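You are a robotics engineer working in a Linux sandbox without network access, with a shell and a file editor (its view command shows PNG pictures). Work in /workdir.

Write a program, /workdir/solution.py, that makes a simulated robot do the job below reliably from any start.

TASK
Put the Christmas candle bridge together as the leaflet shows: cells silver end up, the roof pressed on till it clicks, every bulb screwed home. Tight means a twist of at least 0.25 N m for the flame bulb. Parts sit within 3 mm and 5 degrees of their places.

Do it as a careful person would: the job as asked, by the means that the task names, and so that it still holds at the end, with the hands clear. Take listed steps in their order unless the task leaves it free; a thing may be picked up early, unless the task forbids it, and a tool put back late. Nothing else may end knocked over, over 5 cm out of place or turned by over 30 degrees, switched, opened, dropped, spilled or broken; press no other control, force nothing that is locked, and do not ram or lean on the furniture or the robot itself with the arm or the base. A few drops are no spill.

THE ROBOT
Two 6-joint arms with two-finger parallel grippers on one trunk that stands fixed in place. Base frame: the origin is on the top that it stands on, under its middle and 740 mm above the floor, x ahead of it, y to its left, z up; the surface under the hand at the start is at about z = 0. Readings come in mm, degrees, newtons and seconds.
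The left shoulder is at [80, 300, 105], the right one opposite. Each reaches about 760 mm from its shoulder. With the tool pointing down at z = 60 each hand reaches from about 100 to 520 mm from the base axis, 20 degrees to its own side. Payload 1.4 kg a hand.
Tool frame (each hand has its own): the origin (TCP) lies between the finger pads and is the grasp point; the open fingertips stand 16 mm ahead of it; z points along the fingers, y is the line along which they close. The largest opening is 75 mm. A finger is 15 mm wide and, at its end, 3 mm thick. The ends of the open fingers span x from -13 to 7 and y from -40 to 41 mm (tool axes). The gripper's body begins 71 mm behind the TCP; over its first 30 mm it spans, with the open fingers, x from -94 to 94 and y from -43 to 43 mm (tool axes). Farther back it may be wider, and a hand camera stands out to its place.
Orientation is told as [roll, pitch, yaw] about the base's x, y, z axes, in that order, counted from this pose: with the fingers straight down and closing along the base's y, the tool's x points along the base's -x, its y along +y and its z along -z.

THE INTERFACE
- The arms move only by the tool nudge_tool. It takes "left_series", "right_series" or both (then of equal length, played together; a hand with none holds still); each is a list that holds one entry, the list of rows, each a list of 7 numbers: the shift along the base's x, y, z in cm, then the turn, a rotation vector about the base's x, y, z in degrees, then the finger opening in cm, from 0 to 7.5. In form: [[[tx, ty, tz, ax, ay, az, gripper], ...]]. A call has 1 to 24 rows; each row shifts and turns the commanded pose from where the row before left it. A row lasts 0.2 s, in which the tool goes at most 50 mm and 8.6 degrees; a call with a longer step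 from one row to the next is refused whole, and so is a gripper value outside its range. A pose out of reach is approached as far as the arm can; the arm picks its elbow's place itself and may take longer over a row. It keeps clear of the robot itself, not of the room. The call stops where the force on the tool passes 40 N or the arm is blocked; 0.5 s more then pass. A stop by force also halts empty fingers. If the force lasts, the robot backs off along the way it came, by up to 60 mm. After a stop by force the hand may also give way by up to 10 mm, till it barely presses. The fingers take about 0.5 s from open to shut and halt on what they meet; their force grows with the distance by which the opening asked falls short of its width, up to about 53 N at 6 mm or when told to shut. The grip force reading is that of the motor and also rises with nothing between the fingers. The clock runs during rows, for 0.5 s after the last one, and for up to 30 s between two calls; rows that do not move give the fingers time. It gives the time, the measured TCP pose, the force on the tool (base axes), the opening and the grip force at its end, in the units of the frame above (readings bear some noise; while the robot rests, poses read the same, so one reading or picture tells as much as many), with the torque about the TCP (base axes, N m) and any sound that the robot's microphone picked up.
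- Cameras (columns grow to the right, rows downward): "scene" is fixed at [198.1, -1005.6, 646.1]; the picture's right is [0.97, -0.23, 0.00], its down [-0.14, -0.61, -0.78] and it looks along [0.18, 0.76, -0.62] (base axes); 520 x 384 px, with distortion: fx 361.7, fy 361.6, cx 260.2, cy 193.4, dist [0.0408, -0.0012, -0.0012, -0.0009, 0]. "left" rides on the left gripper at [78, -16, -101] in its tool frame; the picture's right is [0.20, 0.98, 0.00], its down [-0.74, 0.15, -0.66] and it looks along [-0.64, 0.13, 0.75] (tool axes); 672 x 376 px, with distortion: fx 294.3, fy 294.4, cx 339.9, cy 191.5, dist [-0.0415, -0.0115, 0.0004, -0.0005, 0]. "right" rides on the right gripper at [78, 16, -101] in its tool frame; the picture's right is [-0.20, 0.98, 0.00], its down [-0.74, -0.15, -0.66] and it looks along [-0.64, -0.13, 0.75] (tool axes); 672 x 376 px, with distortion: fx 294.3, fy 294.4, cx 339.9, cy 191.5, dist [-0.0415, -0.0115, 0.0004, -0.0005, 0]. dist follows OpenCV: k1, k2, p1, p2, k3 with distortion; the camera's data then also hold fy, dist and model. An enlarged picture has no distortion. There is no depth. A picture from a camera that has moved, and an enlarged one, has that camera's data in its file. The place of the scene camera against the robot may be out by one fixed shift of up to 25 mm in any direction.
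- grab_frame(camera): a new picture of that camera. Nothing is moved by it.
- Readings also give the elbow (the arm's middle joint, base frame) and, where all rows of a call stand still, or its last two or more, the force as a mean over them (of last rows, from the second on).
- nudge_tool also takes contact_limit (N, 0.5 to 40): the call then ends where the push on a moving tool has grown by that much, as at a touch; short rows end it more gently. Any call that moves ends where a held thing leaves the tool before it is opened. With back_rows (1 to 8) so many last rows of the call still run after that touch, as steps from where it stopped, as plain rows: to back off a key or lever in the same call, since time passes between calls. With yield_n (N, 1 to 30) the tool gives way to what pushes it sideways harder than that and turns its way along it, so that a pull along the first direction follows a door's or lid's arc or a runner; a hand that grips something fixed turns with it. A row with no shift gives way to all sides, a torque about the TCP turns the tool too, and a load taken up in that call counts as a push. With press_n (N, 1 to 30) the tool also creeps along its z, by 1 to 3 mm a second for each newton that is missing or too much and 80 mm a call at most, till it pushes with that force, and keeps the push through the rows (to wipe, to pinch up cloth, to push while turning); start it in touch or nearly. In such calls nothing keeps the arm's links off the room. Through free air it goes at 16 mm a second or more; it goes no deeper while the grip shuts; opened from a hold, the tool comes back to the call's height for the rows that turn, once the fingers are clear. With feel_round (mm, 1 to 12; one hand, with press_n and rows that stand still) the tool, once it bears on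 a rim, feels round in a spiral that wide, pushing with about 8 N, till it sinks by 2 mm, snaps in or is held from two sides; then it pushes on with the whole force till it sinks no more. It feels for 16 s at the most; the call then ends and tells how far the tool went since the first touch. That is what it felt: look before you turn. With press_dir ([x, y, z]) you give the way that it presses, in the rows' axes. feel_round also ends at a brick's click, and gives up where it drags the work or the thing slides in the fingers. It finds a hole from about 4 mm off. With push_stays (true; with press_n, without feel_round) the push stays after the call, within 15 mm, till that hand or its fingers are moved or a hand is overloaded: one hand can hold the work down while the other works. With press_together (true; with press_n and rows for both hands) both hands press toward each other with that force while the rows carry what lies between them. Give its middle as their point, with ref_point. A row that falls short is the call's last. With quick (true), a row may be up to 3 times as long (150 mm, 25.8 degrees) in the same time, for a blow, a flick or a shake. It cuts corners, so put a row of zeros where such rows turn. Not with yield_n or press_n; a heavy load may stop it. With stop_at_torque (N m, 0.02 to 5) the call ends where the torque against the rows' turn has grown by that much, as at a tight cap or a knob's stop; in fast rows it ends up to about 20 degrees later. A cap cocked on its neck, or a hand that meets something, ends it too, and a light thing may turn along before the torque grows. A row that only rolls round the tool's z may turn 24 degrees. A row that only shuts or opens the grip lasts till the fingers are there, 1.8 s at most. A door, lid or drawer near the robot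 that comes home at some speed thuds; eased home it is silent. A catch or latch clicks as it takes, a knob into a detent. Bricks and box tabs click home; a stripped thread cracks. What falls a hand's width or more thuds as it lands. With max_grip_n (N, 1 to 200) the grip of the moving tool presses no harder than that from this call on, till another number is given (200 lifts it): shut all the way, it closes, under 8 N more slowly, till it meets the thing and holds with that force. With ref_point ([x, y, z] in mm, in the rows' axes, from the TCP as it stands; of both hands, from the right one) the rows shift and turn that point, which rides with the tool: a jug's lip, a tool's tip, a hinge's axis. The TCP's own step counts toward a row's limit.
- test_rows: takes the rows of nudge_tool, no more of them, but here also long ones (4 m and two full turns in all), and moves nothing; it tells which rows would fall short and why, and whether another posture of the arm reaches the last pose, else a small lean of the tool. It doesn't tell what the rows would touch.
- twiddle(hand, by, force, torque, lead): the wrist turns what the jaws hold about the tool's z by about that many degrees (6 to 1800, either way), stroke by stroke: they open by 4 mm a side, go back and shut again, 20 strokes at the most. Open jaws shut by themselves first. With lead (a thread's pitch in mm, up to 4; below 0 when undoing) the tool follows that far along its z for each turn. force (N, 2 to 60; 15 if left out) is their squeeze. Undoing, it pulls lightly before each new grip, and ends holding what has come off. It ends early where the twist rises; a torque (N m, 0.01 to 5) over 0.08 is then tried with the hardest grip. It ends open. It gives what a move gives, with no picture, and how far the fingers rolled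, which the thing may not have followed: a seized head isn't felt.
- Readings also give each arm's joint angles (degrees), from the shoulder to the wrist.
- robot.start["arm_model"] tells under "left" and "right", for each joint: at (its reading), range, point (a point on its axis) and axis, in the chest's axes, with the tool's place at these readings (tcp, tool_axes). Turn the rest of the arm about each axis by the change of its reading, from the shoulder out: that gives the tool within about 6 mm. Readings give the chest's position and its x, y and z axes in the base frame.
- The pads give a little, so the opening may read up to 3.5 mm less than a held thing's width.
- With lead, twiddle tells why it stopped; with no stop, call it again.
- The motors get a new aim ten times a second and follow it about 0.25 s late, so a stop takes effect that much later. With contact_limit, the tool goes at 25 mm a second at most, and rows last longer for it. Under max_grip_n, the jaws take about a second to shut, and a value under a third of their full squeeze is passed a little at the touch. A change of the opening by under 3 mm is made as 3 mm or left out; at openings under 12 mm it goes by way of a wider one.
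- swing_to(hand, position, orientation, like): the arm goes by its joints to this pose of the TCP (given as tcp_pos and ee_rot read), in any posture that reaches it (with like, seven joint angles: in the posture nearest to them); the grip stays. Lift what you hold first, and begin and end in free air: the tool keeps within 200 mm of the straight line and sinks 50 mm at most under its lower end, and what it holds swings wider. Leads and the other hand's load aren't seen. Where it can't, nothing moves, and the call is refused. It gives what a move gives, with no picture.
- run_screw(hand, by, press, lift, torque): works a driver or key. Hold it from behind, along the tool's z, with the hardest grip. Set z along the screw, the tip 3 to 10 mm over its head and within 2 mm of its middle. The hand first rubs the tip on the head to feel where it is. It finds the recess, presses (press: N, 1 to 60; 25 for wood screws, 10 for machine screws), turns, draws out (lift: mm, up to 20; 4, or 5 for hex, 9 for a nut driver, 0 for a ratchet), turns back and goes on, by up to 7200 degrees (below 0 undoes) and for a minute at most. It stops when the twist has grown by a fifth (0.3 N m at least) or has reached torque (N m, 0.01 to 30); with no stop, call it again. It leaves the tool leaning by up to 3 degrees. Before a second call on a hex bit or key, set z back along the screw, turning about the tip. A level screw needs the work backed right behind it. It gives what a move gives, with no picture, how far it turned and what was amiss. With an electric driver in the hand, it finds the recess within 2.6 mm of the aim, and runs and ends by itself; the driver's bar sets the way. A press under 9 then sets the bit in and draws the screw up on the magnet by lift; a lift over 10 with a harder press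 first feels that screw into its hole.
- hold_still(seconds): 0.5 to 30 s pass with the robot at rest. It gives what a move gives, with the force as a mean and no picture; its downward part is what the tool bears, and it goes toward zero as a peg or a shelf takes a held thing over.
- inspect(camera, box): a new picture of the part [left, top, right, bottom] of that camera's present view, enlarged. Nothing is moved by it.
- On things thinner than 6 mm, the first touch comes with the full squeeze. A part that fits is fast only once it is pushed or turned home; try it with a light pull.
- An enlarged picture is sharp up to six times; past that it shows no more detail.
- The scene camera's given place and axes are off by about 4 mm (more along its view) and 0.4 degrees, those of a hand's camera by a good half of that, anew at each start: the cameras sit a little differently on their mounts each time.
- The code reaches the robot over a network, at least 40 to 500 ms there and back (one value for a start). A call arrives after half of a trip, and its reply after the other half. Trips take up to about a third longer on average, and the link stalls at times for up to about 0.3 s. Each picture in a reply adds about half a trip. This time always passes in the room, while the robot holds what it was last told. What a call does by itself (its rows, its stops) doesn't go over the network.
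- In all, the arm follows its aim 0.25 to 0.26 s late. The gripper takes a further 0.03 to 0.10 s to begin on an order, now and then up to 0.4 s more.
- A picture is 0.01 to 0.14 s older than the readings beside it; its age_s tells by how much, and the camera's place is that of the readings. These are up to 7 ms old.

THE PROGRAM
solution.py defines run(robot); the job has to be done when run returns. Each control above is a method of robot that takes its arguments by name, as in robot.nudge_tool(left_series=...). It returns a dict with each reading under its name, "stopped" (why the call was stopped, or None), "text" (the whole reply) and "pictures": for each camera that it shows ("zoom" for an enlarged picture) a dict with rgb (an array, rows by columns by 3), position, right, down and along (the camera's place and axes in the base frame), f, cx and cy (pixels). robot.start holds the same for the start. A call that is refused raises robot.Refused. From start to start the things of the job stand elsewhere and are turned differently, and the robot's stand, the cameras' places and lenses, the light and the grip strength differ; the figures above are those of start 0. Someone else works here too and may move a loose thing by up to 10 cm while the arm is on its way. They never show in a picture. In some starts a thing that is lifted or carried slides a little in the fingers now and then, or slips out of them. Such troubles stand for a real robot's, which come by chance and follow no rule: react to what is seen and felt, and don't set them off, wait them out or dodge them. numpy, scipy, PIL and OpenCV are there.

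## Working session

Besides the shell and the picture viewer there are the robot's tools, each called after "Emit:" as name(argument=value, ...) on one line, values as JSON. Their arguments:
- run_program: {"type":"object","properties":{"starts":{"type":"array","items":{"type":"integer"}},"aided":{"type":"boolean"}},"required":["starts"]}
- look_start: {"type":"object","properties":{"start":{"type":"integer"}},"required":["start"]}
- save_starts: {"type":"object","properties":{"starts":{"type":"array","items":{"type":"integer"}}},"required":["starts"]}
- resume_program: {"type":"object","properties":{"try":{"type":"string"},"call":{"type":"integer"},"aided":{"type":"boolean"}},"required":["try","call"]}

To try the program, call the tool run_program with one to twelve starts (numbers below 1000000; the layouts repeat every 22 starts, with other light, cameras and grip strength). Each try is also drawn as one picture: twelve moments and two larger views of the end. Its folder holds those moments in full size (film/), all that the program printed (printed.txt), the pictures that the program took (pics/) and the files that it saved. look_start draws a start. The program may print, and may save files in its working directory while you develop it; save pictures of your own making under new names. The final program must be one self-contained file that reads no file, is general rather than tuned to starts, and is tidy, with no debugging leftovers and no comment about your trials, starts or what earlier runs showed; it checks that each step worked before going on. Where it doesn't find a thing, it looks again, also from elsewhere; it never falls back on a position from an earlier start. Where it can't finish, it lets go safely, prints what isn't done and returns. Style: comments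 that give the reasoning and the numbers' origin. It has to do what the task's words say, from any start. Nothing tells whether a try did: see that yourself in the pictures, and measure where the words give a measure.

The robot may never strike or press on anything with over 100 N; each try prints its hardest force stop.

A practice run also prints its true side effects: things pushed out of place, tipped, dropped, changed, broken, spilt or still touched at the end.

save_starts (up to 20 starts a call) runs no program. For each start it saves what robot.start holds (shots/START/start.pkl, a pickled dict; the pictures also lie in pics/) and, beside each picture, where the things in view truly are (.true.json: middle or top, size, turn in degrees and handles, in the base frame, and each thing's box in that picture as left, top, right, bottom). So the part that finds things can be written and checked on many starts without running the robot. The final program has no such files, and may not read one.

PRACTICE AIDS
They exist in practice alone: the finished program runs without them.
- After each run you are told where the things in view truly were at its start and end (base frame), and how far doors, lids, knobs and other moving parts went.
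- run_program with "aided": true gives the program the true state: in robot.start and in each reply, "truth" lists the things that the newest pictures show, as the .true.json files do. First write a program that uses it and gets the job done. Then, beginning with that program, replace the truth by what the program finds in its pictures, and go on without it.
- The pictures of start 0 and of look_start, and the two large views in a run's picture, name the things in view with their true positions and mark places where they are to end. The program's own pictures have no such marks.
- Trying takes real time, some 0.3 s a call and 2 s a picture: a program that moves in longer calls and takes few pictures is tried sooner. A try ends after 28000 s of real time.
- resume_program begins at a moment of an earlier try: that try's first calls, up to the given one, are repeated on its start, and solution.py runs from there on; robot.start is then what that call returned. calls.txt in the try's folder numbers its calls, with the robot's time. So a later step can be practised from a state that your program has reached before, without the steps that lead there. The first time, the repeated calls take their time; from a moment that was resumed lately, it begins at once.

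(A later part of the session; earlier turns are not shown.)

Emit:
run_program(starts=[0,5,6,13,14], aided=true)

```text
start 0: the program ran to its end; ended at 650 s after 461 calls; force stops 0; side effects: none; picture: runs/023_start0/film.png
truly, at the start (base frame, mm): drip dish middle [259.0, 197.0, 6.0], turned 6.0 degrees; candle sleeve middle [231.0, 22.0, 31.0], turned -140.0 degrees; drip dish middle [602.0, 72.0, 6.0], turned -150.0 degrees; candle sleeve middle [349.0, 116.0, 31.0], turned 28.0 degrees; drip dish middle [277.0, 119.0, 6.0], turned -6.0 degrees; candle sleeve middle [289.0, 69.0, 31.0], turned 10.0 degrees; drip dish middle [178.0, -178.0, 6.0], turned 67.0 degrees; candle sleeve middle [210.0, 101.0, 31.0], turned 149.0 degrees; drip dish middle [484.0, -174.0, 6.0], turned -148.0 degrees; candle sleeve middle [218.0, -77.0, 31.0], turned -45.0 degrees; green cell middle [472.0, -322.0, 25.0], turned 45.0 degrees; green cell middle [200.0, -475.0, 25.0], turned -53.0 degrees; flame bulb middle [349.0, -586.0, 10.0], turned 82.0 degrees; flame bulb middle [312.0, -457.0, 10.0], turned -82.0 degrees; flame bulb middle [171.0, -389.0, 10.0], turned -153.0 degrees; flame bulb middle [220.0, -535.0, 10.0], turned -28.0 degrees
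truly, at the end (base frame, mm): drip dish middle [410.0, -208.0, 94.0], turned -8.0 degrees; candle sleeve middle [231.0, 22.0, 31.0], turned -140.0 degrees; drip dish middle [602.0, 72.0, 6.0], turned -150.0 degrees; candle sleeve middle [410.0, -207.0, 122.0], turned 33.0 degrees; drip dish middle [412.0, -63.0, 46.0], turned -50.0 degrees; candle sleeve middle [410.0, -352.0, 74.0], turned 6.0 degrees; drip dish middle [409.0, -352.0, 46.0], turned 34.0 degrees; candle sleeve middle [210.0, 101.0, 31.0], turned 149.0 degrees; drip dish middle [484.0, -174.0, 6.0], turned -148.0 degrees; candle sleeve middle [218.0, -77.0, 31.0], turned -45.0 degrees; green cell middle [340.0, -192.0, 43.0], turned -12.0 degrees; green cell middle [339.0, -223.0, 43.0], turned 62.0 degrees; flame bulb middle [349.0, -586.0, 10.0], turned 82.0 degrees; flame bulb middle [312.0, -457.0, 10.0], turned -82.0 degrees; flame bulb middle [171.0, -389.0, 10.0], turned -153.0 degrees; flame bulb middle [220.0, -535.0, 10.0], turned -28.0 degrees

start 5: the program ran to its end; ended at 452 s after 281 calls; force stops 0; side effects: cb dish5 is still touched; picture: runs/023_start5/film.png
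truly, at the start (base frame, mm): drip dish middle [299.0, 280.0, 6.0], turned -161.0 degrees; candle sleeve middle [565.0, 71.0, 31.0], turned -169.0 degrees; drip dish middle [76.0, 112.0, 6.0], turned -167.0 degrees; drip dish middle [465.0, 284.0, 6.0], turned -132.0 degrees; candle sleeve middle [375.0, 37.0, 43.0], turned -52.0 degrees; drip dish middle [570.0, 40.0, 6.0], turned -117.0 degrees; candle sleeve middle [375.0, 316.0, 31.0], turned 56.0 degrees; drip dish middle [223.0, 56.0, 6.0], turned -65.0 degrees; candle sleeve middle [229.0, 114.0, 31.0], turned 30.0 degrees; green cell middle [128.0, -111.0, 25.0], turned -48.0 degrees; green cell middle [246.0, -271.0, 25.0], turned -98.0 degrees; flame bulb middle [182.0, -379.0, 10.0], turned 45.0 degrees; flame bulb middle [377.0, -682.0, 10.0], turned -23.0 degrees; flame bulb middle [388.0, -741.0, 10.0], turned -162.0 degrees; flame bulb middle [319.0, -449.0, 10.0], turned 155.0 degrees; flame bulb middle [458.0, -700.0, 10.0], turned -51.0 degrees
truly, at the end (base frame, mm): drip dish middle [299.0, 280.0, 6.0], turned -161.0 degrees; candle sleeve middle [565.0, 71.0, 31.0], turned -169.0 degrees; drip dish middle [76.0, 112.0, 6.0], turned -167.0 degrees; candle sleeve middle [281.0, -26.0, 31.0], turned -70.0 degrees; candle sleeve middle [375.0, 37.0, 43.0], turned -52.0 degrees; drip dish middle [570.0, 40.0, 6.0], turned -117.0 degrees; drip dish middle [401.0, -347.0, 118.0], turned 126.0 degrees; candle sleeve middle [229.0, 114.0, 31.0], turned 30.0 degrees; green cell middle [340.0, -222.0, 43.0], turned -81.0 degrees; flame bulb middle [182.0, -379.0, 10.0], turned 45.0 degrees; flame bulb middle [377.0, -682.0, 10.0], turned -23.0 degrees; flame bulb middle [388.0, -741.0, 10.0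], turned -162.0 degrees; flame bulb middle [319.0, -449.0, 10.0], turned 155.0 degrees; flame bulb middle [458.0, -700.0, 10.0], turned -51.0 degrees; cottage roof middle [341.0, -207.0, 67.0], turned -90.0 degrees; bridge base middle [377.0, -207.0, 77.0], turned -90.0 degrees
Traceback (most recent call last):
  File "solution.py", line 2095, in run
    hand=fetch(c,goal); t=hand.load; c.thread(hand,goal)
                                     ~~~~~~~~^^^^^^^^^^^
  File "solution.py", line 2040, in g
    r=f(self,*a,**k)
  File "solution.py", line 1966, in thread
    raise Trouble(f"the {thing.kind.name} does not go in")
<run_path>.Trouble: the dish does not go in

start 6: the program ran to its end; ended at 137 s after 63 calls; force stops 0; side effects: cb cell1 is still touched; picture: runs/023_start6/film.png
truly, at the start (base frame, mm): drip dish middle [213.0, 450.0, 6.0], turned -1.0 degrees; candle sleeve middle [221.0, 396.0, 31.0], turned -154.0 degrees; drip dish middle [173.0, 58.0, 6.0], turned -112.0 degrees; candle sleeve middle [465.0, 291.0, 31.0], turned 160.0 degrees; drip dish middle [539.0, 110.0, 6.0], turned -63.0 degrees; candle sleeve middle [476.0, 207.0, 31.0], turned 107.0 degrees; drip dish middle [318.0, 248.0, 6.0], turned 131.0 degrees; candle sleeve middle [209.0, -15.0, 31.0], turned -143.0 degrees; drip dish middle [213.0, 188.0, 6.0], turned 73.0 degrees; candle sleeve middle [217.0, 302.0, 31.0], turned -135.0 degrees; green cell middle [201.0, -58.0, 25.0], turned 17.0 degrees; green cell middle [465.0, -294.0, 25.0], turned 86.0 degrees; flame bulb middle [356.0, -568.0, 10.0], turned -88.0 degrees; flame bulb middle [265.0, -462.0, 10.0], turned -151.0 degrees; flame bulb middle [461.0, -529.0, 10.0], turned 30.0 degrees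; flame bulb middle [347.0, -416.0, 10.0], turned -125.0 degrees
truly, at the end (base frame, mm): drip dish middle [213.0, 450.0, 6.0], turned -1.0 degrees; drip dish middle [173.0, 58.0, 6.0], turned -112.0 degrees; drip dish middle [539.0, 110.0, 6.0], turned -63.0 degrees; drip dish middle [318.0, 248.0, 6.0], turned 131.0 degrees; candle sleeve middle [209.0, -15.0, 31.0], turned -143.0 degrees; drip dish middle [213.0, 188.0, 6.0], turned 73.0 degrees; candle sleeve middle [217.0, 302.0, 31.0], turned -135.0 degrees; green cell middle [341.0, -66.0, 86.0], turned -34.0 degrees; green cell middle [465.0, -294.0, 25.0], turned 86.0 degrees; flame bulb middle [356.0, -568.0, 10.0], turned -88.0 degrees; flame bulb middle [265.0, -462.0, 10.0], turned -151.0 degrees; flame bulb middle [461.0, -529.0, 10.0], turned 30.0 degrees; flame bulb middle [347.0, -416.0, 10.0], turned -125.0 degrees; flame bulb middle [222.0, -418.0, 10.0], turned 168.0 degrees; cottage roof middle [184.0, -256.0, 21.0], turned -58.0 degrees; bridge base middle [376.0, -50.0, 77.0], turned -90.0 degrees
Traceback (most recent call last):
  File "solution.py", line 2095, in run
    hand=fetch(c,goal); t=hand.load; c.thread(hand,goal)
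                                     ~~~~~~~~^^^^^^^^^^^
  File "solution.py", line 2040, in g
    r=f(self,*a,**k)
  File "solution.py", line 1956, in thread
    self.sight(hand, goal)
    ~~~~~~~~~~^^^^^^^^^^^^
  File "solution.py", line 2040, in g
    r=f(self,*a,**k)
  File "solution.py", line 1933, in sight
    raise Trouble("the bridge is not where it was")
<run_path>.Trouble: the bridge is not where it was

start 13: the program ran to its end; ended at 590 s after 446 calls; force stops 0; side effects: none; picture: runs/023_start13/film.png
truly, at the start (base frame, mm): drip dish middle [286.0, 222.0, 6.0], turned -165.0 degrees; candle sleeve middle [437.0, 329.0, 31.0], turned -153.0 degrees; drip dish middle [478.0, 341.0, 6.0], turned 158.0 degrees; candle sleeve middle [488.0, -27.0, 31.0], turned -12.0 degrees; drip dish middle [202.0, 72.0, 6.0], turned -54.0 degrees; candle sleeve middle [376.0, 314.0, 10.0], turned 65.0 degrees; drip dish middle [518.0, -142.0, 6.0], turned 126.0 degrees; candle sleeve middle [191.0, 111.0, 10.0], turned -92.0 degrees; drip dish middle [189.0, -4.0, 6.0], turned -1.0 degrees; candle sleeve middle [330.0, 146.0, 10.0], turned -98.0 degrees; green cell middle [225.0, -225.0, 25.0], turned -178.0 degrees; green cell middle [216.0, -479.0, 25.0], turned -22.0 degrees; flame bulb middle [467.0, -684.0, 10.0], turned 53.0 degrees; flame bulb middle [356.0, -580.0, 10.0], turned -93.0 degrees; flame bulb middle [453.0, -552.0, 10.0], turned 170.0 degrees; flame bulb middle [209.0, -547.0, 10.0], turned 136.0 degrees
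truly, at the end (base frame, mm): drip dish middle [410.0, -200.0, 94.0], turned 179.0 degrees; candle sleeve middle [437.0, 329.0, 31.0], turned -153.0 degrees; drip dish middle [478.0, 341.0, 6.0], turned 158.0 degrees; candle sleeve middle [410.0, -343.0, 74.0], turned 30.0 degrees; drip dish middle [411.0, -56.0, 46.0], turned -71.0 degrees; candle sleeve middle [376.0, 314.0, 10.0], turned 65.0 degrees; drip dish middle [518.0, -142.0, 6.0], turned 126.0 degrees; candle sleeve middle [410.0, -199.0, 122.0], turned 93.0 degrees; drip dish middle [410.0, -343.0, 46.0], turned -164.0 degrees; candle sleeve middle [330.0, 146.0, 10.0], turned -98.0 degrees; green cell middle [339.0, -217.0, 43.0], turned -117.0 degrees; green cell middle [339.0, -183.0, 43.0], turned 83.0 degrees; flame bulb middle [467.0, -684.0, 10.0], turned 53.0 degrees; flame bulb middle [356.0, -580.0, 10.0], turned -93.0 degrees; flame bulb middle [453.0, -552.0, 10.0], turned 170.0 degrees; flame bulb middle [209.0, -547.0, 10.0], turned 136.0 degrees

start 14: the program ran to its end; ended at 718 s after 529 calls; force stops 0; side effects: none; picture: runs/023_start14/film.png
truly, at the start (base frame, mm): drip dish middle [174.0, 113.0, 6.0], turned 147.0 degrees; candle sleeve middle [205.0, 371.0, 31.0], turned -154.0 degrees; drip dish middle [220.0, 504.0, 6.0], turned 84.0 degrees; candle sleeve middle [252.0, 345.0, 31.0], turned -51.0 degrees; drip dish middle [156.0, -30.0, 6.0], turned -174.0 degrees; candle sleeve middle [478.0, 209.0, 31.0], turned 107.0 degrees; drip dish middle [223.0, -92.0, 6.0], turned 85.0 degrees; candle sleeve middle [287.0, 59.0, 10.0], turned -149.0 degrees; drip dish middle [261.0, 103.0, 6.0], turned -118.0 degrees; candle sleeve middle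 [307.0, 419.0, 31.0], turned 173.0 degrees; green cell middle [282.0, 35.0, 25.0], turned -174.0 degrees; green cell middle [241.0, -42.0, 25.0], turned -22.0 degrees; flame bulb middle [468.0, -133.0, 10.0], turned 21.0 degrees; flame bulb middle [485.0, -292.0, 10.0], turned -57.0 degrees; flame bulb middle [461.0, -447.0, 10.0], turned 158.0 degrees; flame bulb middle [359.0, -534.0, 10.0], turned -114.0 degrees
truly, at the end (base frame, mm): drip dish middle [410.0, -143.0, 46.0], turned 77.0 degrees; candle sleeve middle [410.0, 0.0, 122.0], turned 123.0 degrees; drip dish middle [411.0, 145.0, 46.0], turned -89.0 degrees; candle sleeve middle [410.0, -143.0, 74.0], turned -170.0 degrees; drip dish middle [156.0, -30.0, 6.0], turned -174.0 degrees; candle sleeve middle [478.0, 209.0, 31.0], turned 107.0 degrees; drip dish middle [410.0, -1.0, 94.0], turned 21.0 degrees; candle sleeve middle [307.0, 419.0, 31.0], turned 173.0 degrees; flame bulb middle [172.0, -219.0, 10.0], turned 123.0 degrees; flame bulb middle [468.0, -133.0, 10.0], turned 21.0 degrees; flame bulb middle [485.0, -292.0, 10.0], turned -57.0 degrees; flame bulb middle [461.0, -447.0, 10.0], turned 158.0 degrees; flame bulb middle [359.0, -534.0, 10.0], turned -114.0 degrees; bridge base middle [376.0, 0.0, 77.0], turned -90.0 degrees; cell holder middle [255.0, -180.0, 11.0], turned -90.0 degrees; bulb holder middle [390.0, -345.0, 9.0], turned -90.0 degrees
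```

```bash
cd /workdir; cat tmp/mem.txt; grep -v "  sight" runs/023_start0/dev.txt | cut -c1-190 | head -60
```

```text
               total        used        free      shared  buff/cache   available
Mem:            3984         709        2873          13         629        3275
Swap:              0           0           0
USER       PID %CPU %MEM    VSZ   RSS TTY      STAT START   TIME COMMAND
root         1  0.3  0.4  70888 17996 ?        S<Ll 19:48   0:33 /process_api --firecracker-init --addr 0.0.0.0:2024 --max-ws-buffer-size 32768 --bloc
[48] checkpoint 48 t 87.7 101.3 cpu 7
[48] cell 1 cost 1.3
[48] take cell right [199.0, -478.0, -0.0] tilt 0 lean 5 w 14
[59]   taken [0.2, 0.2, -1.3, -0.4, 0.9, 0.5] 82/96 F[1.0, -0.2, -2.8] M[0.01, -0.05, -0.01] gap 12.6 gf 25.2  
[59] thread cell 1 lean 6
[67]   press 5  [0.2, -0.1, -0.3] tilt [1.1, -0.4] F[-0.7, 1.0, 1.2] M[-0.04, 0.0, -0.04] gap 12.6 gf 25.1  
[77]   press 5  [-0.5, 0.2, -1.7] tilt [-0.3, -0.1] F[2.0, 0.6, 1.2] M[0.03, 0.02, 0.03] gap 12.6 gf 24.8  
[85]   press 5  [0.4, -0.4, -0.1] tilt [-0.0, -0.1] F[-0.7, 0.1, 1.2] M[-0.02, 0.07, 0.03] gap 12.6 gf 25.7  
[95]   !! right None F[-3.2, -1.7, 7.0] M[0.04, 0.01, -0.07] gap 12.6 gf 25.3  {'the right tool went since the first touch': [0.1, 0.4, -0.1]}
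[95]   press 5 {'feel_round': 3} [0.2, -1.0, -31.2] tilt [-0.0, 2.0] F[-3.2, -1.7, 7.0] M[0.04, 0.01, -0.07] gap 12.6 gf 25.3  {'the right tool went since the first touch': [0.1, 0.4, -0.1]}
[96]   press 10  [-0.1, -1.2, -31.7] tilt [0.0, 2.1] F[-2.2, -0.6, 13.0] M[0.07, 0.04, 0.06] gap 12.6 gf 25.8  
[99]   done 44 52 [-0.4, 0.3, -2.0] [-1.7, 1.5]
[99] checkpoint 99 t 87.7 177.2 cpu 9
[99] cell 2 cost 1.3
[99] take cell right [472.0, -329.0, -0.0] tilt 0 lean 5 w 14
[111]   taken [-0.1, -0.2, -0.1, 0.3, 0.5, -0.3] 85/97 F[-0.9, -0.6, -1.4] M[0.03, 0.01, -0.03] gap 12.9 gf 24.7  
[111] thread cell 2 lean 6
[120]   press 5  [0.3, -0.2, -2.0] tilt [0.0, -0.1] F[1.1, 0.3, 1.2] M[-0.04, 0.0, -0.01] gap 12.9 gf 24.5  
[130]   press 5  [-0.3, -0.0, -0.4] tilt [0.3, 0.2] F[-0.1, 0.1, 1.6] M[0.01, 0.02, 0.0] gap 12.9 gf 23.5  
[138]   press 5  [0.2, 0.1, 0.1] tilt [0.8, 0.5] F[-0.6, -0.9, 1.1] M[-0.03, 0.02, 0.01] gap 12.9 gf 24.6  
[148]   !! right None F[-5.5, 0.8, 3.4] M[-0.02, -0.11, -0.02] gap 12.9 gf 24.4  {'the right tool went since the first touch': [0.3, 0.0, -0.3]}
[148]   press 5 {'feel_round': 3} [0.1, -0.1, -32.2] tilt [2.6, -0.9] F[-5.5, 0.8, 3.4] M[-0.02, -0.11, -0.02] gap 12.9 gf 24.4  {'the right tool went since the first touch': [0.3, 0.0, -0.3
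[149]   press 10  [-0.1, -0.1, -32.7] tilt [2.6, -0.9] F[0.1, 0.1, 15.1] M[-0.06, 0.0, -0.01] gap 12.9 gf 24.5  
[152]   done 48 51 [-0.5, -0.5, -1.9] [-0.4, -1.2]
[152] checkpoint 152 t 87.7 255.2 cpu 11
[152] the roof cost 0.4
[152] take roof right [467.0, -588.0, 0.0] tilt 0 lean 15 w 42.4
[163]   taken [4.5, -0.1, 2.4, 0.4, 2.0, 0.2] 126/157 F[-5.3, 4.3, -0.4] M[0.0, -0.03, -0.04] gap 42.8 gf 31.4  
[163] thread the roof lean 17
[172]   press 5  [-0.4, 0.4, -1.4] tilt [0.0, -0.1] F[-0.1, 0.1, 1.7] M[0.01, 0.02, -0.01] gap 42.8 gf 31.6  
[180]   press 5  [0.1, 0.3, 1.5] tilt [0.5, 0.2] F[-0.3, 0.2, 1.5] M[-0.03, 0.05, 0.04] gap 42.8 gf 31.6  
[190]   press 5  [0.1, 0.6, 1.5] tilt [1.3, 0.5] F[0.0, -0.4, 6.1] M[-0.13, -0.02, -0.02] gap 42.8 gf 31.3  
[198]   !! right stopped in row 3 (right hand): it sank and bears again, or is held from two sides; the commanded pose is now the measured one F[0.3, 1.2, 4.2] M[-0.11, -0.1, -0.01] gap 42.8
[198]   press 5 {'feel_round': 3} [0.4, 0.3, -4.9] tilt [-0.0, -2.7] F[0.3, 1.2, 4.2] M[-0.11, -0.1, -0.01] gap 42.8 gf 31.3 stopped in row 3 (right hand): it sank and bears again, or is hel
[200]   press 12  [0.5, 0.3, -6.2] tilt [-0.1, -2.7] F[0.4, -0.1, 14.0] M[-0.09, 0.08, 0.01] gap 42.8 gf 52.6  
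[201]   !! right None F[-0.7, 0.0, 18.6] M[-0.11, 0.01, 0.0] gap 42.8 gf 52.2  {'heard': 'snap'}
[201]   press 18  [0.0, 0.2, -7.3] tilt [-0.1, -2.7] F[-0.7, 0.0, 18.6] M[-0.11, 0.01, 0.0] gap 42.8 gf 52.2  {'heard': 'snap'}
[202]   press 24  [-0.8, 0.3, -8.3] tilt [-0.1, -2.8] F[-0.5, 0.6, 23.8] M[-0.16, 0.5, 0.11] gap 42.8 gf 52.5  
[203]   press 30  [-2.4, -0.3, -11.7] tilt [0.2, -2.7] F[-0.2, -1.0, 26.8] M[-0.13, 0.72, 0.18] gap 42.8 gf 52.3  
[206]   done 148 172 [0.2, -0.5, 1.2] [-0.7, 2.0]
[206] checkpoint 206 t 87.7 326.1 cpu 14
[206] dish 1 cost 1.3
[206] take dish right [181.0, -182.0, -0.0] tilt 0 lean 10 w 41.3
[214]   taken [0.3, 0.0, -1.1, -0.2, 0.7, -0.1] 122/123 F[-0.3, 0.4, -1.6] M[0.02, 0.02, -0.04] gap 41.1 gf 16.0  
[214] thread dish 1 lean 11
[224]   press 5  [-0.2, 0.2, 0.0] tilt [1.1, -0.7] F[1.7, 0.7, 0.8] M[-0.01, 0.04, -0.01] gap 41.1 gf 15.9  
[234]   press 5  [-1.5, 1.0, 0.0] tilt [0.1, -0.9] F[2.1, 1.0, 7.8] M[0.0, 0.02, 0.03] gap 41.1 gf 15.6  
[240]   press 5  [-0.8, -0.2, -4.8] tilt [0.6, -0.3] F[2.1, -0.3, 0.6] M[0.02, 0.06, -0.07] gap 40.8 gf 15.5  
[241]   press 10  [-0.8, -0.2, -16.7] tilt [0.6, -0.3] F[3.8, -0.2, 1.1] M[-0.01, 0.01, -0.01] gap 40.8 gf 16.2  
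[244]   done 126 129 [-1.0, 0.3, 1.8] [0.5, -0.1]
[244] checkpoint 244 t 87.7 368.4 cpu 15
[244] dish 5 cost 1.3
[244] take dish right [285.0, 113.0, -0.0] tilt 0 lean 20 w 41.3
[256]   taken [-4.6, -1.3, 1.8, -0.4, -0.3, 0.6] 82/97 F[0.3, 1.7, -0.5] M[-0.02, 0.01, -0.03] gap 41.5 gf 16.1  
[256] thread dish 5 lean 20
[264]   press 5  [-0.4, -1.0, -0.7] tilt [0.0, 0.7] F[1.4, 0.5, 8.1] M[-0.03, -0.01, -0.01] gap 41.5 gf 16.2  
[275]   press 5  [-1.5, -1.5, -0.7] tilt [1.1, 1.6] F[2.2, 0.8, 8.5] M[0.02, 0.0, -0.02] gap 41.5 gf 15.6  
[288]   press 5  [-1.1, -1.0, -0.5] tilt [0.1, 0.1] F[3.0, 2.1, 3.7] M[-0.09, 0.0, 0.02] gap 41.5 gf 16.1  
[295]   !! right None F[1.3, 0.7, 5.3] M[0.01, -0.06, -0.06] gap 41.5 gf 15.6  {'the right tool went since the first touch': [1.2, 1.4, -1.3]}
[295]   press 5 {'feel_round': 3} [-0.7, 0.4, -1.9] tilt [0.2, -0.2] F[1.3, 0.7, 5.3] M[0.01, -0.06, -0.06] gap 41.5 gf 15.6  {'the right tool went since the first touch': [1.2, 1.4, -1.3]}
```

```bash
cd /workdir && ls && wc -l src/*.py tmp/*.py
```

```text
__pycache__
b.sh
build.sh
dev.py
kin.py
old
pics
py
runs
shapefit.py
shots
solution.py
src
start0
states
tmp
tools.py
truth.py
   179 src/a_base.py
   367 src/b_track.py
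   106 src/c_things.py
   143 src/d_belief.py
   138 src/e_room.py
   163 src/f_move.py
   254 src/g_scene.py
   232 src/h_crew.py
   193 src/i_plan.py
   121 src/j_hand.py
    76 src/k_fit.py
    39 tmp/cal1.py
     8 tmp/cal2.py
    23 tmp/cal3.py
    38 tmp/cal4.py
     4 tmp/cal5.py
    37 tmp/cal6.py
    74 tmp/close.py
    52 tmp/collect.py
    18 tmp/d1.py
    27 tmp/d2.py
    17 tmp/d3.py
     8 tmp/d4.py
    22 tmp/dbg.py
    21 tmp/dry.py
    25 tmp/dry2.py
    22 tmp/dry3.py
    33 tmp/e1.py
    31 tmp/ekf1.py
    15 tmp/ekf2.py
     8 tmp/fb.py
    40 tmp/fing.py
    38 tmp/fing2.py
    22 tmp/fit0.py
    36 tmp/fric.py
    18 tmp/fric_a.py
    15 tmp/fric_b.py
    37 tmp/glob1.py
    18 tmp/glob2.py
    28 tmp/hold.py
    18 tmp/hold2.py
    61 tmp/hooks.py
    14 tmp/j1.py
    26 tmp/j2.py
     6 tmp/j3.py
    19 tmp/leaf.py
     9 tmp/m1.py
    11 tmp/m2.py
    17 tmp/m3.py
    18 tmp/m4.py
    13 tmp/m5.py
     5 tmp/mkstates.py
    19 tmp/oth.py
    44 tmp/parts.py
    22 tmp/plan1.py
    17 tmp/plan2.py
    34 tmp/rec.py
    14 tmp/room.py
    21 tmp/rp.py
    63 tmp/rs.py
    14 tmp/shade.py
    18 tmp/shade2.py
     8 tmp/surv.py
    38 tmp/survey.py
     9 tmp/t1.py
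     2 tmp/t2.py
     7 tmp/t3.py
    15 tmp/top.py
     6 tmp/tx.py
    14 tmp/zchk.py
  3328 total
```

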